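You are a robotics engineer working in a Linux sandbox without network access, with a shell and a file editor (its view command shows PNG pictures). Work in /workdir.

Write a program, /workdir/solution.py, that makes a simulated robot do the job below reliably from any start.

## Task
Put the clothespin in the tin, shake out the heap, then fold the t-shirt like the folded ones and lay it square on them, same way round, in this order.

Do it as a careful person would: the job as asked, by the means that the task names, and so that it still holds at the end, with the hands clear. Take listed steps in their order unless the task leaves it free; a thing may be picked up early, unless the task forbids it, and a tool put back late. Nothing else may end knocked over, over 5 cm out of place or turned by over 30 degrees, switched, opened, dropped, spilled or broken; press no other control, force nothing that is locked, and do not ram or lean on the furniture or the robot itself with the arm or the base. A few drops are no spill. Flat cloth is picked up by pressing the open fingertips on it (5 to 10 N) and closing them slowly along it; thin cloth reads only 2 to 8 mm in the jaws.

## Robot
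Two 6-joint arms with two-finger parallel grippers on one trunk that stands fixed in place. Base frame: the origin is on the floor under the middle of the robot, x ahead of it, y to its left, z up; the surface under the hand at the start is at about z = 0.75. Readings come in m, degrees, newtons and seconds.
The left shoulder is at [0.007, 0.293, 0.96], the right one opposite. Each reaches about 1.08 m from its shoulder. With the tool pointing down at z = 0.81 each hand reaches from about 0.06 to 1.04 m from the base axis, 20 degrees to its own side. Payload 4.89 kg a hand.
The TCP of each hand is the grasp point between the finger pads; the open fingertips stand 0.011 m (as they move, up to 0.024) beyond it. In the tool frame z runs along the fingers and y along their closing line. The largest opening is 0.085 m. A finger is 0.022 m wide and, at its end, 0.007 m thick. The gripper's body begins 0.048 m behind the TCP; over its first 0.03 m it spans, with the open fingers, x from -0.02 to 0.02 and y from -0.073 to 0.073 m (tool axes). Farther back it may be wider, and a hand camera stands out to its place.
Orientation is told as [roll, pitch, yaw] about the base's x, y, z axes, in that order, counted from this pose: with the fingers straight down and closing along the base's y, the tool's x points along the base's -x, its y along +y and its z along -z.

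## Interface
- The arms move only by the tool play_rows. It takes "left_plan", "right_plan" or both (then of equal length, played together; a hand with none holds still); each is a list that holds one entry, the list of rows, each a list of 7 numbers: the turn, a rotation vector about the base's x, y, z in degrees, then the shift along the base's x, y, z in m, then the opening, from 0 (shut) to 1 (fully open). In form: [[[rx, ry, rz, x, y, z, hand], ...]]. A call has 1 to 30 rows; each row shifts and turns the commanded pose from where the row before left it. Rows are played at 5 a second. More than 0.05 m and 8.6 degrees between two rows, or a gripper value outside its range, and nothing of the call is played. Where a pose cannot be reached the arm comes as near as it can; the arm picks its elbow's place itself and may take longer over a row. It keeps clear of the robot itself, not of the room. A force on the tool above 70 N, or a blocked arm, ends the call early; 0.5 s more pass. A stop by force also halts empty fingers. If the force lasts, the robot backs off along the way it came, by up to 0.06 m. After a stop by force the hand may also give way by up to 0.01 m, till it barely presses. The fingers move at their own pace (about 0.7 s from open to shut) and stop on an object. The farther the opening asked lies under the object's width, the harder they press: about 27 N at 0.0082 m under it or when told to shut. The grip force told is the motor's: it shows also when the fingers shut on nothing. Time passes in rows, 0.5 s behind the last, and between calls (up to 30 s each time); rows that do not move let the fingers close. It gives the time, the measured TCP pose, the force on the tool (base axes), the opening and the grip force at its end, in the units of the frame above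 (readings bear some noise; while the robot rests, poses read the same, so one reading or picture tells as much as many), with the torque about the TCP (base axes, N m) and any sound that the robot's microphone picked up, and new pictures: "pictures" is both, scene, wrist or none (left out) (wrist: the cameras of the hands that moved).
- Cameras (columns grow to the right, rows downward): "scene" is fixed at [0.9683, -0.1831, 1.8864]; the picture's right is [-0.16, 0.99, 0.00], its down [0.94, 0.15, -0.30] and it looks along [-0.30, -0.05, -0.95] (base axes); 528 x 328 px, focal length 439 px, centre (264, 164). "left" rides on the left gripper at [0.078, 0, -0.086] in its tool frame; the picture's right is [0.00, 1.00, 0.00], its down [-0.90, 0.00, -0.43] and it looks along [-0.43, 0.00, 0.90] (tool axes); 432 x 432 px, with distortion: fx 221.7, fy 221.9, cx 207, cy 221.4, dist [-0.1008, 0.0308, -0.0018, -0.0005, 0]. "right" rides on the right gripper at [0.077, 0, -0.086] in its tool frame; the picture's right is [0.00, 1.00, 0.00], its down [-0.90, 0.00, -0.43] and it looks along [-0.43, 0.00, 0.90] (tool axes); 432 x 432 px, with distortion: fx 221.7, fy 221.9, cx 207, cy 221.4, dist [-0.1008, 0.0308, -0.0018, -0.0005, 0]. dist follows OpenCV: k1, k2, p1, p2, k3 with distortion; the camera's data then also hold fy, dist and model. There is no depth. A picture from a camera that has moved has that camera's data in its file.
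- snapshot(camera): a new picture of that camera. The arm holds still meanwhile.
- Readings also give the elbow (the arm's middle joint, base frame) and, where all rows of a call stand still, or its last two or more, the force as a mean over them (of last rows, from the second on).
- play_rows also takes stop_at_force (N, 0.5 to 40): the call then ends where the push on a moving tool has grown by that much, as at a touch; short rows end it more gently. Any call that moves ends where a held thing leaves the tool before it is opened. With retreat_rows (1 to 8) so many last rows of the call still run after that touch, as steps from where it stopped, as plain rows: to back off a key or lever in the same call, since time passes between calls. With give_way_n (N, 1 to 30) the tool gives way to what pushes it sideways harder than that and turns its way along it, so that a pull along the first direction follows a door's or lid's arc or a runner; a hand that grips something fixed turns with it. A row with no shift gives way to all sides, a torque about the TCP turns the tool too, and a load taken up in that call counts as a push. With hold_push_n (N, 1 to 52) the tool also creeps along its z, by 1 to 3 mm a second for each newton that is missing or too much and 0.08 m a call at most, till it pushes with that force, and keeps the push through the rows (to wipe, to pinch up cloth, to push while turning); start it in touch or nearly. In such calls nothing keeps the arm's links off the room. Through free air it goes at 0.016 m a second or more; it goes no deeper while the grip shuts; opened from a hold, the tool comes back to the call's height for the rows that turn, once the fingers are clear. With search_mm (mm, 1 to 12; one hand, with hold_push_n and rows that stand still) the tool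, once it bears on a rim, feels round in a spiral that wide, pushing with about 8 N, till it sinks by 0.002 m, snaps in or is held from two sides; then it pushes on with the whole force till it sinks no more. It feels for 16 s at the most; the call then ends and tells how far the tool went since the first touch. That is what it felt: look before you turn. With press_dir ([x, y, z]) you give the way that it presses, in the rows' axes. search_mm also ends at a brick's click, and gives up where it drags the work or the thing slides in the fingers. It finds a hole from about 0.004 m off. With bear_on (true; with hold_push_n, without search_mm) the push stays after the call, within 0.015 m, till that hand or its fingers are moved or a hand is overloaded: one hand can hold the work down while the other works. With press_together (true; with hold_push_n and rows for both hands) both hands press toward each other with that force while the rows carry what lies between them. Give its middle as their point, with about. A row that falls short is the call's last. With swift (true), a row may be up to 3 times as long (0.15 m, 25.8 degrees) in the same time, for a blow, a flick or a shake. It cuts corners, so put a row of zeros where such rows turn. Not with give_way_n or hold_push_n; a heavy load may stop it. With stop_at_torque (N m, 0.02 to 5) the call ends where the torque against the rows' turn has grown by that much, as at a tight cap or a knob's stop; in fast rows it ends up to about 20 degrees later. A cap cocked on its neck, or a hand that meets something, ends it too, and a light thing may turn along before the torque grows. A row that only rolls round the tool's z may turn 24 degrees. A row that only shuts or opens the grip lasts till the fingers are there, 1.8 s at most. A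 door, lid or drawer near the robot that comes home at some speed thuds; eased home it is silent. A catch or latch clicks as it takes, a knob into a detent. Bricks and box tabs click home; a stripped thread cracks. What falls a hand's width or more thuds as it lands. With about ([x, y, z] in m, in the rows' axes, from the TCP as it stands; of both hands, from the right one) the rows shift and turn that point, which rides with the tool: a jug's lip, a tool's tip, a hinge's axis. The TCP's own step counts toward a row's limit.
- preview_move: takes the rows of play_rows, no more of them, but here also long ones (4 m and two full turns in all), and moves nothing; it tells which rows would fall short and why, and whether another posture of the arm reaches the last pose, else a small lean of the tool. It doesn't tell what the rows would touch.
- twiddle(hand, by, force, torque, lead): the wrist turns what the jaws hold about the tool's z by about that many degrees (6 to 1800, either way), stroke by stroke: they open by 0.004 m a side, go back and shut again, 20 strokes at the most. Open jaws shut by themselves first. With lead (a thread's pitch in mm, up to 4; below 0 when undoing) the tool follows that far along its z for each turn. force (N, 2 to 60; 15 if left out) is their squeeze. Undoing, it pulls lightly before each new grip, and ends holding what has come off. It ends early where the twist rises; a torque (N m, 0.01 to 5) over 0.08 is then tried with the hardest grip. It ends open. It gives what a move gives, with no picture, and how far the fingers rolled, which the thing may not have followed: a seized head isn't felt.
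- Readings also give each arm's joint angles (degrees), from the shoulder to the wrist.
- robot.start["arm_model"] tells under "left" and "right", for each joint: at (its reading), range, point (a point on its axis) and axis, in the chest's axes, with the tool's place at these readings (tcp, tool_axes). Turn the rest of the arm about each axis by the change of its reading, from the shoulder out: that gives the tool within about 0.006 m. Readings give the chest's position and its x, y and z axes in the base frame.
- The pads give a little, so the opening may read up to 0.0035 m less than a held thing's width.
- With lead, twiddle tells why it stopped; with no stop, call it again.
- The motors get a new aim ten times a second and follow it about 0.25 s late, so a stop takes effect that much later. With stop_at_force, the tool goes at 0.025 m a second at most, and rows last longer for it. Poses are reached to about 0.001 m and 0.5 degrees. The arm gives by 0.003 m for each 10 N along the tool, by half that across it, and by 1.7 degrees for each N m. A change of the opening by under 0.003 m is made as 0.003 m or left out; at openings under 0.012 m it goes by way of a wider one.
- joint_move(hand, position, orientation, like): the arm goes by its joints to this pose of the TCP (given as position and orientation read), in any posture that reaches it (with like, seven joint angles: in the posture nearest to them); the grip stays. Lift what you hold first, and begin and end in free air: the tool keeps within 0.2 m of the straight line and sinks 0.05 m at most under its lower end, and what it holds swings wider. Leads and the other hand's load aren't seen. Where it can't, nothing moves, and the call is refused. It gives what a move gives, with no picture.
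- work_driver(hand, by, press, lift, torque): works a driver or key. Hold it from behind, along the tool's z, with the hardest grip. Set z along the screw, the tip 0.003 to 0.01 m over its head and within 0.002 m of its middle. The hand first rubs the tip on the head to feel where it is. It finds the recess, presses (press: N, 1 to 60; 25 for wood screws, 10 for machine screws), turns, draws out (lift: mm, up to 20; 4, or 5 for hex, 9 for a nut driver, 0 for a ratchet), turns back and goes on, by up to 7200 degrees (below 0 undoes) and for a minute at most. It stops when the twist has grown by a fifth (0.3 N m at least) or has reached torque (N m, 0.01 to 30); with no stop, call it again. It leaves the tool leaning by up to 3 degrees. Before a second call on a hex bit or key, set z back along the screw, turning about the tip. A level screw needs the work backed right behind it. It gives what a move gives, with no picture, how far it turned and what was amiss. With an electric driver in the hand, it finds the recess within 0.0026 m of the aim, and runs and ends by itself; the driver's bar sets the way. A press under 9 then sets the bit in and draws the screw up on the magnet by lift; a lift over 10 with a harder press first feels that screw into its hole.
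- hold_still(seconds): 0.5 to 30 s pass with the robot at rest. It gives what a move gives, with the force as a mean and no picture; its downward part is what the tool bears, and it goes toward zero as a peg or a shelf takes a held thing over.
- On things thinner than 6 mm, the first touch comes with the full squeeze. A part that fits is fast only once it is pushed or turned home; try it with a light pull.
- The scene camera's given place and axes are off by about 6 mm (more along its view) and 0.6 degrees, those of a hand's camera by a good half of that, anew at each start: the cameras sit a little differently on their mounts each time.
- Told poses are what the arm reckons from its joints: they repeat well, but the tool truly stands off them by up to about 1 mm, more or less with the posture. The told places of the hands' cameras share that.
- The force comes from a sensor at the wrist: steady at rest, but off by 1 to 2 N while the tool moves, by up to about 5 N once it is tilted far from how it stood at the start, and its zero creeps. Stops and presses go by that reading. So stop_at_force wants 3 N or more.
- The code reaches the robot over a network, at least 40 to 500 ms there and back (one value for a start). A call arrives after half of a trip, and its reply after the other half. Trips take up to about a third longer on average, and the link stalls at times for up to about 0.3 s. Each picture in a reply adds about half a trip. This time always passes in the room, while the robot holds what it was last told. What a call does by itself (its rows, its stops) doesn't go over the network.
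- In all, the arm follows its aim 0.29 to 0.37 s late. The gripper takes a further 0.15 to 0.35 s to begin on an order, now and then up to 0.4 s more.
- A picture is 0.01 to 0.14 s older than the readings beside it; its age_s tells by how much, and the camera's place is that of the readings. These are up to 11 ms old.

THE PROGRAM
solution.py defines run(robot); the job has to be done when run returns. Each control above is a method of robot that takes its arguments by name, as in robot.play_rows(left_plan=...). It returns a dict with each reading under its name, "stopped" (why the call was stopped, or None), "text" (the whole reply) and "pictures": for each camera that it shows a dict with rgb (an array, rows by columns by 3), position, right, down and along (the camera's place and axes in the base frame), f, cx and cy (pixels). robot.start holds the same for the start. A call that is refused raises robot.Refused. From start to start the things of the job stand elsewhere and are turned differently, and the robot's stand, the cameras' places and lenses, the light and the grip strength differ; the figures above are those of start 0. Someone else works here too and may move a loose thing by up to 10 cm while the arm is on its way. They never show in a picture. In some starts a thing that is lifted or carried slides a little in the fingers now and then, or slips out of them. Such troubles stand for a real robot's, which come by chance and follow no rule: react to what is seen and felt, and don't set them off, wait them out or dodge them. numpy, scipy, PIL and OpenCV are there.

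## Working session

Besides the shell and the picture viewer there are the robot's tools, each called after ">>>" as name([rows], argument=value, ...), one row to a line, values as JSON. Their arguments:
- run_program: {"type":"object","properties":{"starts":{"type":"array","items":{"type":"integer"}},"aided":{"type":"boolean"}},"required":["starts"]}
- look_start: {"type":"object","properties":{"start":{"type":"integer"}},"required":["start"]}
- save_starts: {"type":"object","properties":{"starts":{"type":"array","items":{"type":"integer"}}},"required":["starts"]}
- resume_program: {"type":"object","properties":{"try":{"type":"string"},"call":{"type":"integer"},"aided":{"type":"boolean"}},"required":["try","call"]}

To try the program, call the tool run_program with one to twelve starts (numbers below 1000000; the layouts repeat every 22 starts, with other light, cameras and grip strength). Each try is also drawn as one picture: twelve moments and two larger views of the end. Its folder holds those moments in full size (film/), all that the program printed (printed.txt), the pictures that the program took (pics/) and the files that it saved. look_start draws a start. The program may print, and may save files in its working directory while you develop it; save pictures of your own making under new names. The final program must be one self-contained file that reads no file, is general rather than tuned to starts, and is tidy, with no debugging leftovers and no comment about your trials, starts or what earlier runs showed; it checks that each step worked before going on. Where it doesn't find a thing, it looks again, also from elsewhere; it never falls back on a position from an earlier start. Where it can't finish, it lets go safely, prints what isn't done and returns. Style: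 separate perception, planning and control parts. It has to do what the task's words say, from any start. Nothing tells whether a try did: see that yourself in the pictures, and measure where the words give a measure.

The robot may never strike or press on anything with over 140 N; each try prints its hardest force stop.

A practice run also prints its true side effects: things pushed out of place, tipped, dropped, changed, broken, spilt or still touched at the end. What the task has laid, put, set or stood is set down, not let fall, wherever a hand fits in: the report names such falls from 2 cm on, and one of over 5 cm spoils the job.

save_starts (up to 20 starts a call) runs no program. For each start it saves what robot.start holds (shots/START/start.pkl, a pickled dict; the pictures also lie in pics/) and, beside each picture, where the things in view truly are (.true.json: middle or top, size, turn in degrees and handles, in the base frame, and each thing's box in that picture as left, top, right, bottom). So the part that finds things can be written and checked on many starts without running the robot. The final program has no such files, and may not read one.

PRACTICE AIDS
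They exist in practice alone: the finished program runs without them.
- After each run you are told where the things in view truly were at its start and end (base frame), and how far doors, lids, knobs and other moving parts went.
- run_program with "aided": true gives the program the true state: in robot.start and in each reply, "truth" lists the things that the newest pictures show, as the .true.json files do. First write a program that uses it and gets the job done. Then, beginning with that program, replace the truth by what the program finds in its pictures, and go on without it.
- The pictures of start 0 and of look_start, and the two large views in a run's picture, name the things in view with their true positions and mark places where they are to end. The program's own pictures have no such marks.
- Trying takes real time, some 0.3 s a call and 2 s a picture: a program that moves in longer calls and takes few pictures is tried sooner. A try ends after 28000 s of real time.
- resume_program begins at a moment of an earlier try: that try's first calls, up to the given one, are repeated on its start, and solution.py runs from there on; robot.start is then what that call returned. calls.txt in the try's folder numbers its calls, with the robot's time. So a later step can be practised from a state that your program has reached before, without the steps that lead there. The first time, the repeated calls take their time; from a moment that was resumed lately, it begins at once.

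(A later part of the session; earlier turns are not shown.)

```bash
cd /workdir; sed -n 1,520p work/sol.py
```

```text
"""Put the clothespin in the tin, shake out the heap, fold the t-shirt and lay it on the pile.

Perception lays the hand cameras' pictures out on the table and measures things there.
Planning turns those measures into routes of the fingertips that both arms can follow.
Control plays the routes and checks the grips. The job, at the end, ties the three together.
Lengths are in metres, angles in degrees, all in the base frame.
"""
import functools
import heapq
import itertools
import re
from collections import namedtuple

import cv2
import numpy as np
from scipy.interpolate import RegularGridInterpolator
from scipy.spatial.transform import Rotation

TABLE = 0.75
OPEN = 0.085
GRAIN = 0.003    # the spacing of the points that stand for the shirt
SIDE = {"left": 1, "right": -1}
OTHER = {"left": "right", "right": "left"}


class Trouble(Exception):
    """A step did not work out."""


def wrap(angle, period=360):
    return (angle + period / 2) % period - period / 2


def toward(angle):
    return np.array([np.cos(np.radians(angle)), np.sin(np.radians(angle))])


def heading(vector):
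    vector = np.asarray(vector)
    return np.degrees(np.arctan2(vector[..., 1], vector[..., 0]))


def distance(a, b):
    return np.linalg.norm(np.asarray(a) - b, axis=-1)


class Axes(namedtuple("Axes", "origin angle")):
    """A frame on the table: s runs along the angle and v to the left of it."""

    def at(self, s, v=0.0):
        return self.origin + s * toward(self.angle) + v * toward(self.angle + 90)

    def local(self, points):
        offset = np.asarray(points) - self.origin
        return offset @ toward(self.angle), offset @ toward(self.angle + 90)


class Box(namedtuple("Box", "centre angle length width")):
    """A rectangle on the table whose length runs along the angle."""

    @property
    def axes(self):
        return Axes(self.centre, self.angle)

    def corners(self):
        return np.array([self.axes.at(s * self.length / 2, v * self.width / 2)
                         for s, v in ((1, 1), (1, -1), (-1, -1), (-1, 1))])

    def points(self):
        s, v = np.meshgrid(*(np.arange(-size / 2, size / 2, GRAIN)
                             for size in (self.length, self.width)))
        return self.axes.at(s.reshape(-1, 1), v.reshape(-1, 1))

    def beyond(self, points):
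        """How far each of the points lies outside the rectangle."""
        s, v = self.axes.local(points)
        return np.maximum(abs(s) - self.length / 2, abs(v) - self.width / 2)


def bounding_box(points):
    centre, (a, b), angle = cv2.minAreaRect(points.astype(np.float32))
    return Box(np.array(centre), angle if a > b else angle + 90, max(a, b), min(a, b))


# ---------------------------------------------------------------------------------- perception

class View:
    """A picture as log brightness, redness and blueness relative to the table."""

    OPEN_FINGERS = [(0, 310), (50, 300), (105, 245), (135, 245), (140, 290), (115, 350),
                    (125, 360), (285, 360), (297, 350), (272, 290), (275, 245), (305, 245),
                    (365, 300), (432, 315), (432, 432), (0, 432)]
    ANY_FINGERS = [(0, 310), (105, 238), (305, 238), (432, 315), (432, 432), (0, 432)]

    def __init__(self, picture, opening=None):
        """The opening is that of the fingers in a hand camera's picture."""
        self.picture = picture
        logs = np.log(cv2.GaussianBlur(picture["rgb"].astype(np.float32), (0, 0), 0.8) + 4)
        red, green, blue = np.moveaxis(logs, 2, 0)
        tones = np.dstack([logs.mean(2), red - green, blue - green])
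        self.clear = np.ones(red.shape, np.uint8)
        if opening is not None:
            fingers = self.OPEN_FINGERS if opening > OPEN - 0.004 else self.ANY_FINGERS
            cv2.fillPoly(self.clear, [np.array(fingers)], 0)
        pale = ((self.clear > 0) & (abs(tones[..., 1] - 0.1) < 0.16)
                & (abs(tones[..., 2] + 0.19) < 0.19))
        pale = tones[pale if pale.sum() > 100 else self.clear > 0]
        bright = pale[pale[:, 0] > np.percentile(pale[:, 0], 90) - 0.25]
        self.tones = tones - np.median(bright, 0)

    def middle(self):
        """The spot on the table that the camera looks at."""
        position, along = np.array(self.picture["position"]), np.array(self.picture["along"])
        return position[:2] + along[:2] * (position[2] - TABLE) / max(-along[2], 0.7)

    def pixels(self, points):
        camera = self.picture
        offset = points - np.asarray(camera["position"])
        depth = np.maximum(offset @ np.asarray(camera["along"]), 1e-3)
        x = offset @ np.asarray(camera["right"]) / depth
        y = offset @ np.asarray(camera["down"]) / depth
        k1, k2, p1, p2, k3 = camera.get("dist", np.zeros(5))
        r2 = np.minimum(x * x + y * y, 4)
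        scale = 1 + r2 * (k1 + r2 * (k2 + r2 * k3))
        x, y = (x * scale + 2 * p1 * x * y + p2 * (r2 + 2 * x * x),
                y * scale + 2 * p2 * x * y + p1 * (r2 + 2 * y * y))
        return ((camera["cx"] + camera["f"] * x).astype(np.float32),
                (camera["cy"] + camera.get("fy", camera["f"]) * y).astype(np.float32))


class Chart:
    """A view laid out on a level square of the given half size, at a height over the table."""

    def __init__(self, view, centre, half, height=0.002, step=0.002):
        self.step = step
        ticks = np.arange(-half, half, step)
        self.xy = np.stack(np.meshgrid(centre[0] + ticks, centre[1] + ticks, indexing="ij"), -1)
        level = np.full(self.xy.shape[:2], TABLE + height)
        columns, rows = view.pixels(np.dstack([self.xy, level]))
        self.seen = cv2.remap(view.clear, columns, rows, cv2.INTER_NEAREST) > 0
        tones = cv2.remap(view.tones, columns, rows, cv2.INTER_LINEAR,
                          borderMode=cv2.BORDER_REPLICATE)
        self.light, self.red, self.blue = np.moveaxis(tones, 2, 0)

    def disc(self, size):
        return cv2.getStructuringElement(cv2.MORPH_ELLIPSE, (int(size / self.step) | 1,) * 2)

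    def morph(self, mask, operation, size):
        return cv2.morphologyEx(mask.astype(np.uint8), operation, self.disc(size)) > 0

    def depth_in(self, mask):
        """How far inside the mask each spot lies."""
        return cv2.distanceTransform(mask.astype(np.uint8), cv2.DIST_L2, 5) * self.step

    def against_surroundings(self, tone, size=0.06):
        coarse = np.clip(128 + 100 * tone, 0, 255).astype(np.uint8)
        return tone - (cv2.medianBlur(coarse, int(size / self.step) | 1) - 127.5) / 100

    def table(self):
        return self.seen & (self.light > -0.9) & (np.hypot(self.red, self.blue) < 0.13)

    def shirt(self):
        return self.seen & (self.blue - self.red > 0.33) & (self.red < -0.15) & (self.blue > -0.06)

    def pile(self):
        return (self.seen & (self.red + self.blue > 0.17) & (self.red > 0.05) & (self.red < 0.42)
                & (self.blue > -0.02) & (self.light > -1.1))

    def tin(self):
        return self.seen & (self.red > 0.33) & (self.red + self.blue > 0.42)

    def vacant(self):
        """Bare table, or the shirt: no thing lies there, not even a thin or a pale one."""
        tone = cv2.GaussianBlur(self.light + 2 * self.red, (0, 0), 0.002 / self.step)
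        thin = cv2.morphologyEx(tone, cv2.MORPH_BLACKHAT, self.disc(0.014)) > 0.08
        cloth = sum(self.blobs(self.shirt(), 0.005), np.zeros(thin.shape)) > 0
        shadow = self.morph(cloth, cv2.MORPH_DILATE, 0.04) & (self.blue > -0.25)
        return self.table() & (self.red + self.blue < 0.1) & ~thin | cloth | shadow

    def blobs(self, mask, least_area):
        """The mask's connected parts with their holes filled, the largest first."""
        contours, _ = cv2.findContours(mask.astype(np.uint8), cv2.RETR_EXTERNAL,
                                       cv2.CHAIN_APPROX_SIMPLE)
        for contour in sorted(contours, key=cv2.contourArea, reverse=True):
            if cv2.contourArea(contour) * self.step ** 2 >= least_area:
                yield cv2.drawContours(np.zeros(mask.shape, np.uint8), [contour], 0, 1, -1) > 0

    def whole(self, blob):
        return self.seen[self.morph(blob, cv2.MORPH_DILATE, 0.012)].all()

    def on_table(self, blob, share):
        ring = (self.morph(blob, cv2.MORPH_DILATE, 0.05) & self.seen & ~self.tin()
                & ~self.morph(blob, cv2.MORPH_DILATE, 0.02))
        return ring.any() and self.table()[ring].mean() > share


def glimpses(view, colour, least_area):
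    """The middles of the largest patches of a colour on the table, even of half hidden ones."""
    chart = Chart(view, view.middle(), 0.75, 0.02, 0.004)
    blobs = itertools.islice(chart.blobs(colour(chart), least_area), 3)
    return [chart.xy[blob].mean(0) for blob in blobs if chart.on_table(blob, 0.25)]


def find_peg(view, near, half):
    """The clothespin is warmer than the table; by the tin, only its lack of blue tells it."""
    chart = Chart(view, near, half, 0.01)
    tin = sum(chart.blobs(chart.tin(), 0.004), np.zeros(chart.seen.shape))
    by_tin, at_tin = (chart.morph(tin, cv2.MORPH_DILATE, size) for size in (0.1, 0.03))
    warm = chart.against_surroundings(chart.red - chart.blue) > 0.085
    yellow = cv2.GaussianBlur(chart.against_surroundings(chart.blue), (0, 0), 1) < -0.05
    wood = chart.seen & np.where(by_tin, yellow & ~chart.tin(), warm)
    for blob in chart.blobs(chart.morph(wood, cv2.MORPH_CLOSE, 0.008), 0.0005):
        box = bounding_box(chart.xy[blob])
        red, blue, light = (tone[blob].mean() for tone in (chart.red, chart.blue, chart.light))
        touches = at_tin[blob].any()
        if touches:
            wooden = box.length > 0.052 and 0 < red < 0.21 and blue < -0.095 and light > -1.2
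        else:
            wooden = box.length > 0.06 and 0 < red < 0.125 and blue < -0.04 and light > -0.85
        if (wooden and blue > -0.22 and box.length < 0.11 and 0.011 < box.width < 0.04
                and chart.whole(blob) and chart.on_table(blob, 0.25 if touches else 0.55)):
            axis = np.linalg.eigh(np.cov(chart.xy[blob].T))[1][:, 1]
            return box._replace(angle=heading(axis))
    return None


def find_tin(view, near, half):
    chart = Chart(view, near, half, 0.03)
    for blob in chart.blobs(chart.morph(chart.tin(), cv2.MORPH_CLOSE, 0.008), 0.006):
        box = bounding_box(chart.xy[blob])
        if (0.1 < box.length < 0.17 and 0.07 < box.width < 0.13 and chart.whole(blob)
                and chart.on_table(blob, 0.3)):
            return box
    return None


def shows_tin_at(view, tin):
    """Whether the part of the tin that the fingers leave in view lies where it is expected."""
    chart = Chart(view, tin.centre, 0.14, 0.03)
    expected = chart.xy[chart.seen & (tin.beyond(chart.xy) < 0)]
    return any(distance(chart.xy[blob].mean(0), expected.mean(0)) < 0.01
               for blob in chart.blobs(chart.tin(), 0.002) if len(expected))


def shows_peg_in(view, tin):
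    chart = Chart(view, tin.centre, 0.08, 0.018, 0.001)
    inside = chart.seen & (tin.beyond(chart.xy) < -0.012)
    wood = inside & (chart.red < 0.3) & (chart.blue < 0.02) & (chart.light > -1.1)
    return wood.sum() * chart.step ** 2 > 0.0004


def shows_peg_on_rim(view, tin):
    peg = find_peg(view, tin.centre, 0.16)
    return peg is not None and tin.beyond(peg.centre) < 0 < tin.beyond(peg.corners()).max() - 0.005


def find_pile(view, near, half, height=0.035):
    """The top folded shirt with its rounded rim; the box's angle points to its collar."""
    chart, rim = Chart(view, near, half, height), 0.008
    for blob in chart.blobs(chart.morph(chart.pile(), cv2.MORPH_OPEN, 0.012), 0.022):
        box = bounding_box(chart.xy[blob])
        if box.length < 0.3 and chart.whole(blob) and chart.on_table(blob, 0.3):
            box = fit_box(chart.xy[blob], box.angle)
            s, v = box.axes.local(chart.xy)
            seams = np.maximum(-chart.against_surroundings(chart.light, 0.02), 0)
            seams[~blob] = 0.1
            middle = (abs(v) < 0.25 * box.width) & (abs(s) < box.length / 2 - 0.006)
            ahead, behind = (seams[middle & (way * s > 0.2 * box.length)].mean() for way in (1, -1))
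            return Box(box.centre, wrap(box.angle + (0 if ahead > behind else 180)),
                       box.length + 2 * rim, box.width + 2 * rim)
    return None


def find_shirt(view, near, half, height=0.002):
    """The points that the shirt covers, or None unless all of it is in view."""
    chart = Chart(view, near, half, height, GRAIN)
    for blob in chart.blobs(chart.shirt(), 0.02):
        hue, light = np.median((chart.red + chart.blue)[blob]), np.median(chart.light[blob])
        teal, pale = hue < -0.27, hue > -0.1 and light > -0.25
        if not (teal or pale) and chart.whole(blob) and chart.on_table(blob, 0.15):
            return chart.xy[blob]
    return None


def edges_across(s, v, stations):
    """The least and the greatest v of the points at each station of s."""
    cuts = [v[abs(s - station) < 0.005] for station in stations]
    return np.array([(cut.min(), cut.max()) if len(cut) else (np.nan, np.nan) for cut in cuts]).T


def fit_box(points, angle, part=(0.1, 0.9)):
    """The box whose long sides follow the outline over the given part of its length."""
    axes = Axes(points.mean(0), angle)
    for _ in range(2):
        s, v = axes.local(points)
        stations = s.min() + np.ptp(s) * np.linspace(*part, 16)
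        low, high = edges_across(s, v, stations)
        middle = (low + high) / 2
        slope = np.nanmedian((middle[8:] - middle[:8]) / (stations[8:] - stations[:8]))
        axes = Axes(axes.at(0, np.nanmedian(middle - slope * stations)),
                    axes.angle + np.degrees(np.arctan(slope)))
    width = np.nanmedian(high - low)
    s, v = axes.local(points)
    low, high = edges_across(v, s, width * np.linspace(-0.42, 0.42, 15))
    start, end = np.nanpercentile(low, 25), np.nanpercentile(high, 75)
    return Box(axes.at((start + end) / 2), axes.angle, end - start, width)


def outermost(points, angle):
    reach = points @ toward(angle)
    return points[reach > reach.max() - 0.002].mean(0)


def corner_heading(points, corner):
    return heading(corner - points[distance(points, corner) < 0.035].mean(0))


def far_ends(points):
    """The two points of the outline that lie farthest apart."""
    hull = cv2.convexHull(points.astype(np.float32))[:, 0]
    spans = distance(hull[:, None], hull)
    return hull[list(np.unravel_index(spans.argmax(), spans.shape))].astype(float)


def third_end(points, ends):
    """The point of the outline that lies farthest from the line through the two ends."""
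    return points[abs(Axes(ends[0], heading(ends[1] - ends[0])).local(points)[1]).argmax()]


def area(points):
    return len(points) * GRAIN ** 2


def find_hem(points):
    """Axes in the middle of the hem and its corners, if a whole hem ends the outline."""
    depth, best = 0.09, (0.88, None)
    for angle in range(0, 360, 2):
        s, v = Axes(np.zeros(2), angle).local(points)
        band = v[s < np.percentile(s, 0.5) + depth]
        width = np.ptp(np.percentile(band, [0.5, 99.5]))
        fill = area(band) / (depth * width)
        if 0.29 < width < 0.36 and fill > best[0] and area(points) > 0.07:
            best = (fill, angle)
    angle = best[1]
    if angle is None:
        return None
    band = points[points @ toward(angle) < (points @ toward(angle)).min() + depth]
    left, right = (outermost(band, angle + side * 135) for side in (1, -1))
    return Axes((left + right) / 2, angle), left, right


def lies_flat(points, body, fullness):
    """Whether the outline is that of a whole shirt: wide, long and full, with even sleeves."""
    s, v = body.axes.local(points)
    top, sleeves = v[s > body.length / 2 - 0.04], np.array([v[s > 0].max(), -v[s > 0].min()])
    return (body.width > 0.3 and 1.23 < body.length / body.width < 1.45 and abs(top.mean()) < 0.035
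            and sleeves.min() > 0.56 * body.width and np.ptp(sleeves) < 0.15 * body.width
            and area(points) > fullness * body.length * body.width)


def find_print(view, points):
    """The middle of the print on the shirt's chest, or None if that does not show."""
    chart = Chart(view, points.mean(0), 0.3, 0.02, GRAIN)
    cloth = next(chart.blobs(chart.shirt(), 0.012), np.zeros_like(chart.seen))
    red = chart.xy[chart.morph(cloth, cv2.MORPH_ERODE, 0.02) & (chart.red > 0.1)]
    return np.median(red, 0) if area(red) > 0.001 else None


def fit_packet(points, chest, expected):
    """The folded shirt's box, pointing to the collar: away from the print, about as expected."""
    box = bounding_box(points)
    collar = heading(box.centre - chest + 0.015 * toward(expected))
    return fit_box(points, box.angle + 90 * round((collar - box.angle) / 90))


def untidiness(points, packet, pile):
    """The packet's worst flaw in size, fullness or what sticks out; a neat one has 1 at most."""
    return max(abs(packet.length - pile.length) / 0.024, abs(packet.width - pile.width) / 0.024,
               (1 - area(points) / packet.length / packet.width) / 0.08,
               np.percentile(packet.beyond(points), 99.9) / 0.014)


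def misfit(packet, pile):
    """How far the packet's edges lie from the pile's at the most."""
    return np.abs(pile.axes.local(pile.centre + packet.corners() - pile.corners())).max()


def shows_edge(view, grip):
    """Whether the cloth still lies where the grip expects it: under it, and not beyond."""
    chart = Chart(view, grip.point, 0.09, grip.thickness)
    s, v = Axes(grip.point, grip.heading).local(chart.xy)
    line = chart.seen & (abs(v) < 0.004)
    under = ~chart.table()[line & (abs(s) < 0.008)]
    beyond = chart.shirt()[line & (abs(s - grip.depth - 0.022) < 0.016)]
    return under.sum() >= 0.3 * len(under) and beyond.sum() <= 0.85 * len(beyond)


class Floorplan:
    """The room that a fingertip has at each spot, and how much the spot is in the shirt's way."""

    def __init__(self, views, centre):
        free, nearest = False, np.inf
        for view in views:
            chart = Chart(view, centre, 0.6, 0.0)
            camera = view.picture["position"]
            far = np.hypot(distance(chart.xy, camera[:2]), camera[2] - TABLE)
            closer = chart.morph(chart.seen, cv2.MORPH_ERODE, 0.02) & (far < nearest)
            free, nearest = np.where(closer, chart.vacant(), free), np.where(closer, far, nearest)
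        bare = next(chart.blobs(chart.morph(free, cv2.MORPH_OPEN, 0.02), 0.1), None)
        if bare is None:
            raise Trouble("no free table is to be seen")
        table = cv2.fillConvexPoly(np.zeros(bare.shape, np.uint8),
                                   cv2.convexHull(np.argwhere(bare)[:, ::-1].astype(np.int32)), 1)
        inland = chart.depth_in(table) - chart.depth_in(table == 0)
        things = chart.blobs((inland > 0.015) & ~free & np.isfinite(nearest), 0.00008)
        room = chart.depth_in(sum(things, np.zeros(bare.shape)) == 0)
        self.room = RegularGridInterpolator((chart.xy[:, 0, 0], chart.xy[0, :, 1]),
                                            np.minimum(room, inland + 0.012),
                                            bounds_error=False, fill_value=0.0)
        self.xy, self.step = chart.xy[::4, ::4], 4 * chart.step
        self.crowding = sum(weight * np.clip(1 - gap[::4, ::4] / 0.035, 0, 1) ** 2
                            for weight, gap in ((1, inland), (2, room)))

    def overlap(self, outline, angle):
        """For each spot, the crowded area under the outline (s, v) laid there at this angle."""
        corners = np.array([Axes(np.zeros(2), angle).at(s, v) for s, v in outline]) / self.step
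        half = int(abs(corners).max()) + 1
        stamp = cv2.fillPoly(np.zeros((2 * half + 1,) * 2, np.float32),
                             [np.round(corners[:, ::-1] + half).astype(np.int32)], 1)
        free = cv2.filter2D(1 - self.crowding, -1, stamp, borderType=cv2.BORDER_CONSTANT)
        return (stamp.sum() - free) * self.step ** 2


# ------------------------------------------------------------------------------------ planning
# A pose is an array: the point between the fingertips (x, y, z), the hand's yaw, the lean of
# the fingers as a level vector (two numbers), and the opening.

YAW, LEAN, GAP = 3, slice(4, 6), 6
DOWN = Rotation.from_matrix(np.diag([-1.0, 1.0, -1.0]))
CAMERA = np.array([0.078, 0, -0.086])
CLEAR = 0.15


def pose(xy, height, yaw=0.0, lean=(0, 0), gap=OPEN):
    return np.array([xy[0], xy[1], TABLE + height, yaw, lean[0], lean[1], gap], float)


def moved(start, shift=(0, 0), up=0.0, gap=None):
    result = start + [shift[0], shift[1], up, 0, 0, 0, 0]
    if gap is not None:
        result[..., GAP] = gap
    return result


def raised(start, gap=None):
    return moved(start, up=max(0, TABLE + CLEAR - start[2]), gap=gap)


def tip_lead(gap):
    """How far the fingertips stand beyond the TCP; they swing forward as they shut."""
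    link = 0.05715
    return 0.024 - link + np.sqrt(link ** 2 - (gap / 2 - 0.0055) ** 2)


def tool_frames(poses):
    """The TCP positions and the rotations of an array of poses."""
    zero = np.zeros(len(poses))
    tilt = Rotation.from_rotvec(np.c_[poses[:, 5], -poses[:, 4], zero], degrees=True)
    turns = tilt * Rotation.from_rotvec(np.c_[zero, zero, poses[:, YAW]], degrees=True) * DOWN
    return poses[:, :3] - turns.apply([0, 0, 1]) * tip_lead(poses[:, GAP:]), turns


def arm_base(hand):
    return np.array([0.06, 0.42 * SIDE[hand]])


class Postures:
    """How an arm stands at each of an array of poses."""

    UPPER, FORE, OFFSET, WRIST, HAND = 0.425, 0.3922, 0.134, 0.0997, 0.2423

    def __init__(self, hand, poses):
        side, up = SIDE[hand], np.array([0, 0, 1.0])
        tcp, turns = tool_frames(poses)
        x, y, z = np.moveaxis(turns.as_matrix(), 2, 0)
        base = np.append(arm_base(hand), 0.96)
        wrist = tcp - self.HAND * z
        radius = np.maximum(distance(wrist[:, :2], base[:2]), self.OFFSET)
        swing = np.radians(heading(wrist - base)) + side * np.arcsin(self.OFFSET / radius)
        ahead = np.c_[np.cos(swing), np.sin(swing), np.zeros(len(poses))]
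        inward = side * np.cross(ahead, up)
        link = side * np.cross(inward, z)
        link /= np.linalg.norm(link, axis=1, keepdims=True)
        knuckle = wrist - self.WRIST * link
        out, rise = ((knuckle - base) * ahead).sum(1), knuckle[:, 2] - base[2]
        stretch = np.hypot(out, rise)
        cosine = (stretch ** 2 + self.UPPER ** 2 - self.FORE ** 2) / (2 * stretch * self.UPPER)
        shoulder = np.arctan2(out, rise) - np.arccos(np.clip(cosine, -1, 1))
        elbow = base + self.UPPER * (np.sin(shoulder)[:, None] * ahead
                                     + np.cos(shoulder)[:, None] * up)
        self.roll = np.degrees(np.arctan2((np.cross(link, x) * z).sum(1), -(link * x).sum(1)))
        self.yaw = np.degrees(swing) + self.roll
        aside, camera = self.OFFSET * inward, tcp + 0.075 * x - 0.095 * z
        base = base + 0 * tcp
        self.limbs = [(base - 0.12 * up, base, 0.07, 3), (base, base + aside, 0.065, 3),
                      (base + aside, base + aside, 0.07, 1),
                      (0.7 * base + 0.3 * elbow + aside, elbow + aside, 0.1, 6),
                      (elbow, knuckle - aside, 0.05, 8),
                      (knuckle - aside, knuckle, 0.05, 3), (knuckle - 0.025 * link, wrist, 0.05, 3),
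                      (wrist, tcp - 0.07 * z, 0.045, 5), (camera, camera, 0.03, 1),
                      (tcp - 0.05 * (z + y), tcp - 0.05 * (z - y), 0.033, 2)]
        lowest = np.minimum(knuckle[:, 2] - 0.07, camera[:, 2] - 0.038)
        lowest = np.minimum(lowest, tcp[:, 2] - 0.04 * (z[:, 2] + abs(y[:, 2])) - 0.025)
        rearmost = np.minimum(tcp[:, 0] - 0.04 * z[:, 0] - 0.05 * abs(y[:, 0]), wrist[:, 0] + 0.06)
        front = np.where(tcp[:, 2] < TABLE + 0.055, 0.18, 0.16)    # the trunk's foot juts out
        self.at_trunk = (rearmost < front) & (abs(tcp[:, 1]) < 0.3)
        self.fits = ((stretch > 0.185) & (stretch < 0.81) & (shoulder > np.radians(-25))
                     & (distance(tcp[:, :2], base[:, :2]) > 0.24) & (abs(self.roll) < 168)
                     & (lowest > TABLE) & ~self.at_trunk)
```

```bash
cd /workdir; sed -n 520,1110p work/sol.py
```

```text
    def balls(self):
        centres = [a + (b - a) * t for a, b, _, n in self.limbs for t in np.linspace(0, 1, n)]
        return np.stack(centres, 1), np.array([r for _, _, r, n in self.limbs for _ in range(n)])


def unwound(hand, goal):
    """The same pose, with its yaw counted within the turn that the wrist has there."""
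    about = Postures(hand, goal[None]).yaw[0]
    return np.r_[goal[:YAW], about + wrap(goal[YAW] - about), goal[YAW + 1:]]


def clearances(one, other):
    """The room between two arms at each of the postures that they go through together."""
    (a, radii_a), (b, radii_b) = one.balls, other.balls
    return (distance(a[:, :, None], b[:, None]) - radii_a[:, None] - radii_b).min((1, 2))


def eased(hand, poses):
    """The poses, leant outward or inward as little as brings them in reach; None if none does."""
    poses = np.array(poses, float)
    postures = Postures(hand, poses)
    short = ~postures.fits
    if short.any():
        outward = poses[short, :2] - arm_base(hand)
        radius = np.linalg.norm(outward, axis=1, keepdims=True)
        utmost = outward / radius * np.where(radius > 0.55, 72, -45)
        utmost[postures.at_trunk[short]] = (-40, 0)
        shares = np.linspace(0, 1, 37)[:, None, None]
        trials = np.repeat(poses[None, short], len(shares), 0)
        trials[..., LEAN] += shares * (utmost - trials[..., LEAN])
        fits = Postures(hand, trials.reshape(-1, 7)).fits.reshape(len(shares), -1)
        if not fits.any(0).all():
            return None
        poses[short] = trials[fits.argmax(0), np.arange(short.sum())]
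    return poses if (abs(np.diff(Postures(hand, poses).roll)) < 180).all() else None


def nudged(hand, poses):
    """The poses eased into reach, or as they are if that cannot be done."""
    within = eased(hand, poses)
    return np.array(poses) if within is None else within


def straight(start, end, count):
    return start + (end - start) * np.linspace(0, 1, count + 1)[1:, None]


def rest_pose(hand, clear_of=None):
    """A place to wait, out of the way of work at the given spot."""
    y = 0.4 if clear_of is None else np.clip(SIDE[hand] * clear_of[1] + 0.55, 0.3, 0.9)
    return pose((0.52, SIDE[hand] * y), 0.3)


def plan_leg(now, goals):
    """Routes up, across and down to the goals, or None if the arms would be in each other's way."""
    routes = {}
    for hand, end in goals.items():
        start = now[hand]
        near = distance(start[:2], end[:2]) < 0.04
        first, last = (start, end) if near else (raised(start), raised(end))
        routes[hand] = eased(hand, np.vstack([start, first, straight(first, last, 16), end]))
        if routes[hand] is None:
            return None
    room = clearances(*(Postures(hand, routes.get(hand, now[hand][None])) for hand in SIDE))
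    if room.min() < min(0.01, room[0] - 0.004, room[-1] - 0.004):
        return None
    return {hand: route[1:] for hand, route in routes.items()}


def plan_travel(now, goals):
    """Yields ways to the goals as lists of legs; a hand steps aside first where that is needed."""
    def stations(hand):
        aside = [rest_pose(hand, (0, SIDE[hand] * y)) for y in (-0.15, 0.25)]
        drawn = moved(raised(now[hand]), (0, 0.25 * SIDE[hand]))
        return [goals[hand], drawn, moved(drawn, up=0.15), *aside]

    queue = [(now, [])]
    for start, legs in queue:
        last = plan_leg(start, goals)
        if last:
            yield legs + [last]
        for hand in SIDE if len(legs) < 3 else ():
            if not legs or hand not in legs[-1]:
                for station in stations(hand):
                    leg = plan_leg(start, {hand: station})
                    if leg:
                        queue.append(({**start, hand: leg[hand][-1]}, legs + [leg]))


def thinned(start, routes):
    """The routes without the poses that a swift row can skip."""
    last, keep = dict(start), []
    count = len(next(iter(routes.values())))
    for index in range(count):
        ahead = [abs(route[min(index + 1, count - 1)] - last[hand])
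                 for hand, route in routes.items()]
        needed = index in (0, count - 2, count - 1) or any(
            np.linalg.norm(change[:3]) > 0.1 or np.linalg.norm(change[3:6]) > 20
            for change in ahead)
        if needed and any(abs(routes[hand][index] - last[hand]).max() > 1e-3 for hand in routes):
            keep.append(index)
            last = {hand: route[index] for hand, route in routes.items()}
    return {hand: route[keep or [-1]] for hand, route in routes.items()}


def plan_look(target, height):
    """A hand and a pose whose camera looks at the target from as nearly above as it reaches."""
    options = []
    for hand in SIDE:
        outward = toward(heading(target - arm_base(hand)))
        shifts = np.arange(-0.3, 0.45, 0.02)
        poses = np.array([pose(target - shift * outward, height, 0, outward * np.degrees(
            np.arctan2(shift, height)) - [7, 0]) for shift in shifts])
        poses[:, :3] += tool_frames(poses)[1].apply([0, 0, tip_lead(OPEN)] - CAMERA)
        cost = abs(shifts) + 0.1 * distance(target, arm_base(hand))
        options += [(c, hand, p) for c, p, fits in zip(cost, poses, Postures(hand, poses).fits)
                    if fits]
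    return min(options, key=lambda option: option[0])[1:] if options else None


def strain(hand, spots):
    """How awkward the spots are for a hand: too far, or too near a shoulder or the trunk."""
    own, other = distance(spots, arm_base(hand)), distance(spots, arm_base(OTHER[hand]))
    excesses = ((own - 0.9) / 0.1, (0.36 - own) / 0.06, (0.3 - other) / 0.06,
                (0.26 - spots[..., 0]) / 0.05)
    return sum(np.maximum(excess, 0) ** 3 for excess in excesses)


def pair_strain(axes, first, second):
    """The strain on two hands that work at the first and the second spots (s, v) together."""
    return np.minimum(*(np.max([strain(hand, axes.at(*spot)) for spot in first], 0)
                        + np.max([strain(OTHER[hand], axes.at(*spot)) for spot in second], 0)
                        for hand in SIDE))


def cheapest(floorplan, costs):
    """Yields the (cost, site) of a {angle: cost at each spot} table, the cheapest first."""
    angles, costs = list(costs), np.array(list(costs.values()))
    while np.isfinite(costs.min()):
        turn, *spot = np.unravel_index(costs.argmin(), costs.shape)
        site = Axes(floorplan.xy[tuple(spot)], angles[turn])
        yield costs.min(), site
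        costs[turn][distance(floorplan.xy, site.origin) < 0.015] = np.inf


# A spread, in (s, v) from the hem: the left half of the shirt's outline, the spots at which
# fingers come down beside that half, and weighted pairs of spots that both hands work at.
Spread = namedtuple("Spread", "outline fingers pairs")


def choose_sites(floorplan, spread, ahead=0):
    """Where to lay the hem: on free table, with room for the fingers, and easy to reach."""
    def cost(angle):
        sites = Axes(floorplan.xy, angle)
        outline = spread.outline + [(s, -v) for s, v in reversed(spread.outline)]
        rooms = [floorplan.room(sites.at(s, side * v))
                 for s, v in spread.fingers for side in (1, -1)]
        return (floorplan.overlap(outline, angle) / 0.0005 + ((angle - ahead) / 20) ** 2
                + sum((np.maximum(0.025 - room, 0) / 0.01) ** 2 for room in rooms)
                + sum(weight * pair_strain(sites, *pair) for weight, *pair in spread.pairs))

    return cheapest(floorplan, {angle: cost(angle) for angle in range(ahead - 40, ahead + 41, 5)})


# A grip: the inner finger stands at the point, which lies `depth` inside the cloth's edge; the
# outer one starts beyond the edge, in the way of the heading, or turned from it by one of turns.
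Grip = namedtuple("Grip", "point heading depth turns thickness", defaults=((0,), 0.0))
# A route: where the fingertips take the pinched cloth. Its yaws are headings of the grip, and
# `keeps` tells for each pose how much of the grip's turn is added to them. The lean that the
# hand has at the pinch falls off by the share `fade` from pose to pose.
Route = namedtuple("Route", "poses keeps fade", defaults=(1 / 6,))
Move = namedtuple("Move", "grip hover touch shut carry leave keeps")

PINCH_LEANS = (0, 10, -10, 20, -20, 28, -28, 35, -35, 42, -42, 48, -48)


def waiting_pose(hand, move):
    """Where a hand waits while the other one makes the move."""
    return rest_pose(hand, max([move.hover, *move.carry], key=lambda p: SIDE[hand] * p[1]))


def hover_poses(moves):
    """Where both hands stand before the moves."""
    return {hand: moves[hand].hover if hand in moves else waiting_pose(hand, moves[OTHER[hand]])
            for hand in SIDE}


def deeper(move):
    """The move with the inner finger farther on the cloth, and the outer one where it was."""
    by = move.grip.depth / 4
    inward = -by * toward(move.grip.heading)
    return move._replace(touch=moved(move.touch, inward / 2, gap=move.touch[GAP] + by),
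                         shut=moved(move.shut, inward),
                         carry=move.carry + np.outer(move.keeps, np.pad(inward, (0, 5))),
                         leave=moved(move.leave, move.keeps[-1] * inward))


def leaving(hand, end, angle, grip):
    """The fingers open while they draw on at the angle, so that the pinch falls flat."""
    far = 0.03 if Postures(hand, moved(end, 0.03 * toward(angle), 0.035)[None]).fits[0] else 0.012
    return [moved(end, s * toward(angle), up, grip.depth + 0.003) for s, up in
            ((0.003, 0.002), (0.006, 0.003), (0.01, 0.004), (far, 0.035), (far, 0.1))]


def way_back(hand, move, index):
    """From this pose of the carry, the cloth is laid back where it was taken from."""
    end = moved(move.shut, 0.015 * toward(move.grip.heading), 0.008)
    return nudged(hand, [*move.carry[:index][::-1], end,
                         *leaving(hand, end, move.grip.heading, move.grip)])


def pinch_options(hand, grip, route):
    """The ways in which a hand can pinch at the grip and follow the route, with their costs.

    To make room, a hand may do without the route's lean, or keep its own lean for longer.
    """
    def variants(lean):
        yield 0, 1, route.fade
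        if abs(lean) > 20 and route.fade:
            yield 0.5, 1, route.fade / 2
        if route.poses[:, LEAN].any():
            yield 2, 0, route.fade

    choices = sorted(((turn ** 2 + lean ** 2) / 25 ** 2 + extra, turn, lean, flip, slant, fade)
                     for turn in grip.turns for lean in PINCH_LEANS for flip in (90, -90)
                     for extra, slant, fade in variants(lean))
    gap = grip.depth + 0.016
    for cost, turn, lean, flip, slant, fade in choices:
        outward = grip.heading + turn
        height = grip.thickness + 0.011 * abs(np.sin(np.radians(lean)))
        shut = unwound(hand, pose(grip.point, height, outward + flip,
                                  lean * toward(outward + 90), 0))
        touch = moved(shut, toward(outward) * gap / 2, gap=gap)
        if not Postures(hand, np.array([touch, shut])).fits.all():
            continue
        carry = route.poses.copy()
        carry[:, YAW] += shut[YAW] - outward + turn * route.keeps
        carry[:, LEAN] *= slant
        shares = np.maximum(1 - fade * np.arange(1, len(carry) + 1), 0)
        carry[:, LEAN] += np.outer(shares, shut[LEAN])
        leave = leaving(hand, carry[-1], heading(carry[-1] - carry[-2]), grip)
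        poses = eased(hand, [moved(touch, up=0.08), touch, shut, *carry, *leave])
        if poses is not None:
            move = Move(grip, poses[0], touch, shut, *np.split(poses[3:], [len(carry)]),
                        route.keeps)
            cost += (distance(move.carry[:, LEAN], carry[:, LEAN]).max() / 50) ** 2
            yield cost, move, Postures(hand, poses)


def plan_pinches(tasks, orders=None, count=8, room=0.005):
    """Shares out one or two (grip, route) tasks; yields {hand: move}, the best first.

    The last few plans leave much more room between the arms, in case the robot asks for that.
    """
    def shared(order):
        bias = sum(0.3 * distance(task[0].point, arm_base(h)) for h, task in zip(order, tasks))
        options = [list(itertools.islice(pinch_options(hand, *task), 30))
                   for hand, task in zip(order, tasks)]
        for choice in sorted(itertools.product(*options), key=lambda c: sum(o[0] for o in c)):
            costs, moves, postures = zip(*choice)
            between = clearances(*postures).min() if len(moves) > 1 else np.inf
            if between > room:
                yield bias + sum(costs), between, dict(zip(order, moves))

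    orders = orders or itertools.permutations(SIDE, len(tasks))
    plans = heapq.merge(*map(shared, orders), key=lambda plan: plan[0])
    yield from (moves for _, _, moves in itertools.islice(plans, count))
    yield from itertools.islice((moves for _, between, moves in plans if between > room + 0.035),
                                count // 2)


def fold_route(grip, crease, landing, drift=0.0):
    """An arc that takes the grip over to its mirror image; the crease's s points to the grip.

    The arc's top is flat and low, so that the sleeves cannot swing out under the cloth. It ends
    by the drift along the crease. An edge too short to be turned over is drawn in to the crease.
    """
    out, along = crease.local(grip.point)
    radius = max(out, (out + grip.depth + 0.004) / 2)
    shares = np.linspace(0, 1, 7)[1:]
    poses = [pose(crease.at(out - 2 * radius * way, along + drift * way),
                  0.004 + (landing - 0.004) * t + min(0.75 * radius * np.sin(np.pi * t), 0.068),
                  grip.heading, 30 * t * toward(crease.angle), 0)
             for t, way in zip(shares, (1 - np.cos(np.pi * shares)) / 2)]
    return Route(np.array(poses), 1 - 2 * shares)


def lay_route(grip, site, v, outward, profile, slack=0.0):
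    """Up from the grip, then along the site through the profile's (s, height, lean)."""
    yaw = grip.heading + wrap(outward - grip.heading)
    poses = [pose(site.at(s, v), height, yaw, lean * toward(site.angle), 0)
             for s, height, lean in profile]
    poses[0][:2] = site.at(profile[0][0], v - np.sign(v) * slack / 2)
    lift = pose(grip.point, 0.06, grip.heading, gap=0)
    rise = straight(lift, poses[0], 4)[:3]
    rise[:, 2] += (poses[0][2] - lift[2]) * np.array([0.2, 0.25, 0.2])
    return Route(np.vstack([lift, rise, poses]), np.r_[1, 0.75, 0.5, 0.25, np.zeros(len(poses))])


HANG = 4    # the pose of a lay route at which the cloth hangs free

# The shirt is laid out twice. Hung from the sleeves and drawn forward, it shows its hem;
# hung from the hem and drawn back, it lies flat.
SLEEVE_SPAN = 0.38
SLEEVE_PROFILE = [(0.0, 0.43, 0), (-0.1, 0.33, 0), (-0.09, 0.26, 0), (0.07, 0.07, 0),
                  (0.22, 0.02, 0)]
HALF_OPEN = Spread([(-0.08, 0.17), (0.1, 0.17), (0.16, 0.238), (0.24, 0.238)], [(0.23, 0.235)],
< truncated lines 310-311 >
...0.015, 0.09), (-0.005, 0.165), (0.23, 0.165), (0.29, 0.225), (0.34, 0.22),
               (0.42, 0.15), (0.455, 0.07)],
              [(0.02, 0.18), (0.28, 0.238), (0.33, 0.238), (0.445, 0.075)],
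              [(1, [(0.03, 0.145), (0.4, 0.145)], [(0.03, -0.145), (0.4, -0.145)]),
               (0.3, [(0.03, 0.135)], [(0.31, 0.195), (0.31, -0.01)]),
               (0.3, [(0.03, -0.135)], [(0.31, -0.195), (0.31, 0.01)]),
               (2, [(0.39, 0.07), (-0.025, 0.07)], [(0.39, -0.07), (-0.025, -0.07)])])


def hem_profile(far):
    return [(0.3, 0.46, 0), (far, 0.42, 0), (0.33, 0.31, 0), (0.19, 0.17, 5), (0.1, 0.075, 15),
            (0.03, 0.014, 25)]


def clear_of_things(grip, floorplan):
    """The grip with the turns that keep its outer finger off things, moved inward if need be."""
    for inward in np.arange(0, 0.03, 0.005):
        point = grip.point - inward * toward(grip.heading)
        fingers = [[Axes(point, grip.heading + turn).at(grip.depth + 0.022, v)
                    for v in (-0.011, 0, 0.011)] for turn in grip.turns]
        clear = floorplan.room(fingers).min(1) > 0.009
        if clear.any():
            return grip._replace(point=point, turns=np.array(grip.turns)[clear][:7])
    return grip._replace(point=point)


def corner_grip(points, corner, floorplan):
    outward, depth = corner_heading(points, corner), 0.036
    return clear_of_things(Grip(corner - depth * toward(outward), outward, depth,
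                                (0, 15, -15, 30, -30, 45, -45, 60, -60), 0.002), floorplan)


def plan_hang_by_ends(points, ends, floorplan):
    """Two ends of the cloth go up, and it is drawn out on the free part of the table."""
    grips = [corner_grip(points, end, floorplan) for end in sorted(ends, key=lambda end: -end[1])]
    slack = max(0.02, SLEEVE_SPAN - 0.04 - distance(grips[0].point, grips[1].point))
    for (_, site), count in zip(choose_sites(floorplan, HALF_OPEN), (16, 8, 4, 4, 2, 2, 2, 2)):
        tasks = [(grip, lay_route(grip, site, side * SLEEVE_SPAN / 2, site.angle + side * 90,
                                  SLEEVE_PROFILE, slack)) for grip, side in zip(grips, (1, -1))]
        yield from plan_pinches(tasks, [("left", "right")], count)


def plan_tug(points, floorplan):
    """One hand pulls an end toward the free table, so that the other hand can get at it."""
    goal = next(choose_sites(floorplan, HALF_OPEN))[1].at(0.05)
    for end in sorted(far_ends(points), key=lambda end: distance(end, goal)):
        grip = corner_grip(points, end, floorplan)
        way = toward(heading(goal - grip.point))
        poses = [pose(grip.point + s * way, 0.02, grip.heading, gap=0) for s in (0.02, 0.14, 0.27)]
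        for hand in sorted(SIDE, key=lambda hand: strain(hand, grip.point)):
            yield from plan_pinches([(grip, Route(np.array(poses), np.ones(3)))], [(hand,)], 4)


def plan_take_off(points, pile, top, floorplan):
    """One hand lifts the shirt off the pile by a corner and draws it out on the free table."""
    goal = next(choose_sites(floorplan, HALF_OPEN))[1].at(0.08)
    way = toward(heading(goal - pile.centre))
    for turn in (45, -45, 0, 135, -135, 90, -90, 180):
        grip = corner_grip(points, outermost(points, pile.angle + turn), floorplan)
        beyond = pile.beyond(grip.point)
        if not -0.005 < beyond < 0.06:
            grip = grip._replace(thickness=0.004 + top * (beyond < 0))
            stations = ((grip.point, 0.12), (grip.point, 0.42), (goal - 0.05 * way, 0.42),
                        (goal - 0.05 * way, 0.3), (goal + 0.12 * way, 0.03))
            poses = [pose(spot, height, grip.heading, gap=0) for spot, height in stations]
            yield from plan_pinches([(grip, Route(np.array(poses), np.ones(5)))], count=3)


def flat_sites(floorplan, ahead):
    """Sites at which both hands can do the cross fold, best those where they fold the sides too."""
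    def suits(site):
        strip = Box(site.at(0.215), site.angle, 0.43, 0.175)
        return any(plan_cross_fold(strip.points(), strip, 0.24, floorplan, 0.01, (0,)))

    def hands(site, side):
        outline = np.array([site.at(s, side * v) for s, v in FLAT.outline])
        return len(next(plan_side_fold(outline, site, side, 0.085, floorplan), {}))

    waiting = []
    for rank, (cost, site) in zip(range(200), choose_sites(floorplan, FLAT, ahead)):
        cost += 0.1 * rank
        while waiting and waiting[0][0] <= cost:
            yield heapq.heappop(waiting)[2]
        if suits(site):
            heapq.heappush(waiting, (cost + 3 * (4 - hands(site, 1) - hands(site, -1)), rank, site))
    yield from (site for *_, site in sorted(waiting))


def plan_hang_by_hem(hem, corners, face_up, floorplan):
    """The hem goes up by its corners, and the shirt is laid flat on its face."""
    grips = [Grip(corner + Axes(np.zeros(2), hem.angle).at(0.03, -side * 0.016), hem.angle + 180,
                  0.03, tuple(-side * turn for turn in (0, 15, 30, 45)))
             for corner, side in zip(corners, (1, -1))]
    grips = [clear_of_things(grip, floorplan) for grip in grips]
    half = distance(grips[0].point, grips[1].point) / 2
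    sides = (-1, 1) if face_up else (1, -1)
    for ahead in (0, 180):
        order = [("left" if side * toward(ahead)[0] > 0 else "right") for side in sides]
        for site in itertools.islice(flat_sites(floorplan, ahead), 8):
            for far in (0.47, 0.44, 0.41, 0.38):
                outward = site.angle + (0 if face_up else 180)
                tasks = [(grip, lay_route(grip, site, side * half, outward, hem_profile(far), 0.02))
                         for grip, side in zip(grips, sides)]
                yield from plan_pinches(tasks, [order], 3)


def plan_side_fold(points, body, side, half_width, floorplan):
    """What lies beyond the half width on this side of the body's axes is turned in.

    A lone hand takes the cuff first, and a little toward the hem, lest it drag the corner.
    """
    crease = Axes(body.at(0, side * half_width), body.angle + side * 90)
    flap = points[crease.local(points)[0] > 0.012]
    corner, cuff, tip = (outermost(flap, crease.angle + side * turn) for turn in (60, -15, 0))

    def at_hem(spot):
        return body.local(spot)[0] < body.local(points)[0].min() + 0.04

    def task(spot, wider=0.0, drift=0.0):
        turns = tuple(side * turn for turn in (0, 15, -15, 30, 45 if at_hem(spot) else -30))
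        point = Axes(spot, body.angle).at(0.022 * at_hem(spot), -side * 0.028)
        grip = clear_of_things(Grip(point, crease.angle, 0.028, turns), floorplan)
        return grip, fold_route(grip, Axes(crease.at(wider), crease.angle), 0.016, side * drift)

    corner_out, cuff_out = crease.local([corner, cuff])[0] > 0.04
    if corner_out and cuff_out and distance(corner, cuff) > 0.18:
        yield from plan_pinches([task(corner), task(cuff)])
        yield from plan_pinches([task(cuff, 0.004, 0.018)])
    elif corner_out and at_hem(corner):
        yield from plan_pinches([task(corner, -0.005)])
    else:
        yield from plan_pinches([task(cuff if cuff_out else tip)])


def plan_cross_fold(points, strip, length, floorplan, room=0.005, setbacks=(0, 0.02)):
    """The shoulders go over onto the hem, so that the chest lies on top at this length.

    A hand that does not reach its shoulder takes the strip from the side, a setback short of it.
    """
    crease = Axes(strip.axes.at(strip.length / 2 - length - 0.008), strip.angle)
    s, v = strip.axes.local(points)
    edges = edges_across(s, v, [strip.length / 2 - 0.045])[::-1, 0]

    def task(side, edge, setback):
        across = side * (min(side * edge, strip.width / 2) - 0.022)
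        top = s[abs(v - across) < 0.006].max()
        turns = side * np.array((45, 60) if setback else (0, 15, 30, 45, 60))
        grip = Grip(strip.axes.at(top - 0.028 - setback, across), strip.angle, 0.028, turns, 0.002)
        grip = clear_of_things(grip, floorplan)
        return grip, fold_route(grip, crease, 0.022)

    for pair in itertools.product(setbacks, repeat=2):
        yield from plan_pinches(list(map(task, (1, -1), edges, pair)), count=12, room=room)


def plan_twist(packet, goal):
    """A hand and the poses in which its open fingertips turn the packet round to the goal."""
    turn = 1.04 * wrap(goal.angle - packet.angle)
    options = []
    for hand, flip, by in itertools.product(SIDE, (90, -90), (turn, turn - np.sign(turn) * 374)):
        start = unwound(hand, pose(packet.centre, 0, packet.angle + flip, gap=0.08))
        end = pose(goal.centre, 0, start[YAW] + by, gap=0.08)
        poses = np.vstack([start, straight(start, end, 6)])
        poses[1:, :2] = np.vstack([straight(start, end, 4), end, end])[:, :2]
        postures = Postures(hand, poses)
        if postures.fits.all() and (abs(np.diff(postures.roll)) < 180).all():
            cost = (abs(by) / 90 + abs(postures.roll).max() / 200
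                    + 2 * distance(goal.centre, arm_base(hand)))
            options.append((cost, hand, poses))
    if not options:
        raise Trouble("no hand can turn the folded shirt")
    return min(options, key=lambda option: option[0])[1:]


# The packet is peeled up by its fold and brushed down on the pile: (s, height, lean) of the grips.
PEEL_PROFILE = [(0.0, 0.04, 5), (0.02, 0.1, 8), (0.07, 0.18, 8), (0.1, 0.27, 8)]
STACK_PROFILE = [(0.19, 0.228, 8), (0.19, 0.2, 8), (0.12, 0.15, 8), (0.045, 0.07, 10),
                 (0, 0.02, 25)]


def plan_stacking(packet, level, pile, top, room=0.0):
    """The hands lift the packet by the corners of its fold and lay it on the pile, collar first."""
    depth = 0.044
    source = Axes(packet.axes.at(depth - packet.length / 2), packet.angle)
    target = Axes(pile.axes.at(depth - 0.007 - packet.length / 2),
                  packet.angle + wrap(pile.angle - packet.angle))

    def task(side):
        v = side * (packet.width / 2 - 0.025)
        grip = Grip(source.at(0, v), source.angle + 180, depth,
                    (0, -20 * side), level + 0.004)
        up, down = ([pose(axes.at(s, v), base + height, axes.angle + 180,
                          lean * toward(axes.angle), 0) for s, height, lean in profile]
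                    for axes, base, profile in ((source, level, PEEL_PROFILE),
                                                (target, top, STACK_PROFILE)))
        poses = np.vstack([up, straight(up[-1], down[0], 3), down[1:]])
        return grip, Route(poses, np.ones(len(poses)), 0)

    return plan_pinches([task(1), task(-1)], [("left", "right")], 12, room)


def choose_stacking(floorplan, packet, pile, top, room):
    """Where the packet and the pile should lie side by side, so that both hands reach them."""
    def suits(source, level, target, turns):
        return all(any(all(distance(move.carry[:, LEAN], 0).max() < 45 for move in moves.values())
                       for moves in plan_stacking(
                           source, level, target._replace(angle=target.angle + turn), top, room))
                   for turn in turns)

    side = np.sign(pile.axes.local(packet.centre)[1])
    ring = [0.14 * toward(angle) for angle in range(0, 360, 30)]
    cost = (floorplan.overlap(ring, 0) / 0.0005 + (distance(floorplan.xy, packet.centre) / 0.1) ** 2
            + 3 * pair_strain(Axes(floorplan.xy, pile.angle), [(-0.12, 0.07), (0, 0.07)],
                              [(-0.12, -0.07), (0, -0.07)]))
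    aside = side * pile.axes.local(floorplan.xy)[1]
    for shift, angle in itertools.product(np.arange(0, 0.45, 0.04), (pile.angle, 0)):
        drawn = pile._replace(centre=Axes(pile.centre, angle).at(0, side * shift))
        costs = {pile.angle: np.where(aside > max(shift + 0.24, 0.28), cost, np.inf)}
        turns = (6, -6) if shift else (0,)    # a pile that is pushed also turns a little
        sites = itertools.islice(cheapest(floorplan, costs), 12 * suits(drawn, top, drawn, turns))
        for _, site in sites:
            turned = packet._replace(centre=site.origin, angle=site.angle)
            if suits(turned, 0, drawn, turns):
                return turned, drawn
    raise Trouble("there is no place where both hands reach the shirt and the pile")


def plan_push(pile, goal):
    """A hand and the poses in which its open fingers push the pile by its side to the goal."""
    face = goal.angle + 90 * np.sign(goal.axes.local(2 * goal.centre - pile.centre)[1])
    way, flank = toward(face), pile.width / 2 + 0.01
    hands = sorted(SIDE, key=lambda hand: distance(pile.centre + goal.centre, 2 * arm_base(hand)))
    for hand, lean, flip in itertools.product(hands, (25, 15), (0, 180)):
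        start = unwound(hand, pose(pile.centre - (flank + 0.025) * way, 0.01, face + flip,
                                   lean * way))
        end = moved(start, goal.centre - pile.centre + 0.025 * way)
        poses = eased(hand, [moved(start, -0.02 * way, 0.1), start, *straight(start, end, 4),
                             moved(end, -0.025 * way), moved(end, -0.04 * way, 0.1)])
        if poses is not None:
            return hand, poses
    raise Trouble("no hand can push the pile")


def plan_peg(peg, tin):
    """A hand, its pose round the peg, and its pose with the peg lying along the tin."""
    options = []
    for hand, flip, lean in itertools.product(SIDE, (0, 180), (0, 10, -10, 20, -20, 30, -30)):
        yaw = unwound(hand, pose(peg.centre, 0, peg.angle + flip))[YAW]
        turn = wrap(tin.angle - yaw, 180)
        for twist in (turn, turn - np.sign(turn) * 180):
            take = pose(peg.centre, 0.003 + 0.011 * abs(np.sin(np.radians(lean))), yaw,
                        lean * toward(yaw), 0.044)
            put = pose(tin.centre, take[2] - TABLE + 0.006, yaw + twist,
                       lean * toward(yaw + twist), 0)
            path = np.vstack([take, straight(moved(take, up=0.06), moved(put, up=0.06), 4), put])
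            postures = Postures(hand, path)
            if postures.fits.all() and (abs(np.diff(postures.roll)) < 180).all():
                cost = abs(lean) / 10 + abs(twist) / 90 + distance(tin.centre, arm_base(hand))
                options.append((cost + abs(yaw) / 200, hand, take, put))
    if not options:
        raise Trouble("no hand reaches both the clothespin and the tin")
    return min(options, key=lambda option: option[0])[1:]


# ------------------------------------------------------------------------------------- control

GIVE = 0.00043    # how far a hand that presses on the table gives for each newton
FLAP = [(0.07, 0), (0.07, 0), (-0.07, 0), (-0.07, 0)] * 3 + [(0, 0)] * 5
BOUNCE = [(0, -0.09), (0, -0.09), (0, 0), (0, 0)] * 2


class Arms:
    """Plays routes on the robot and keeps track of where the hands were sent."""

    def __init__(self, robot):
        self.robot = robot
        self.reply = robot.start
        self.sent = {hand: self.measured(hand, self.opening(hand)) for hand in SIDE}
        self.barred = []    # poses to which a hand could not come down

    def opening(self, hand):
```

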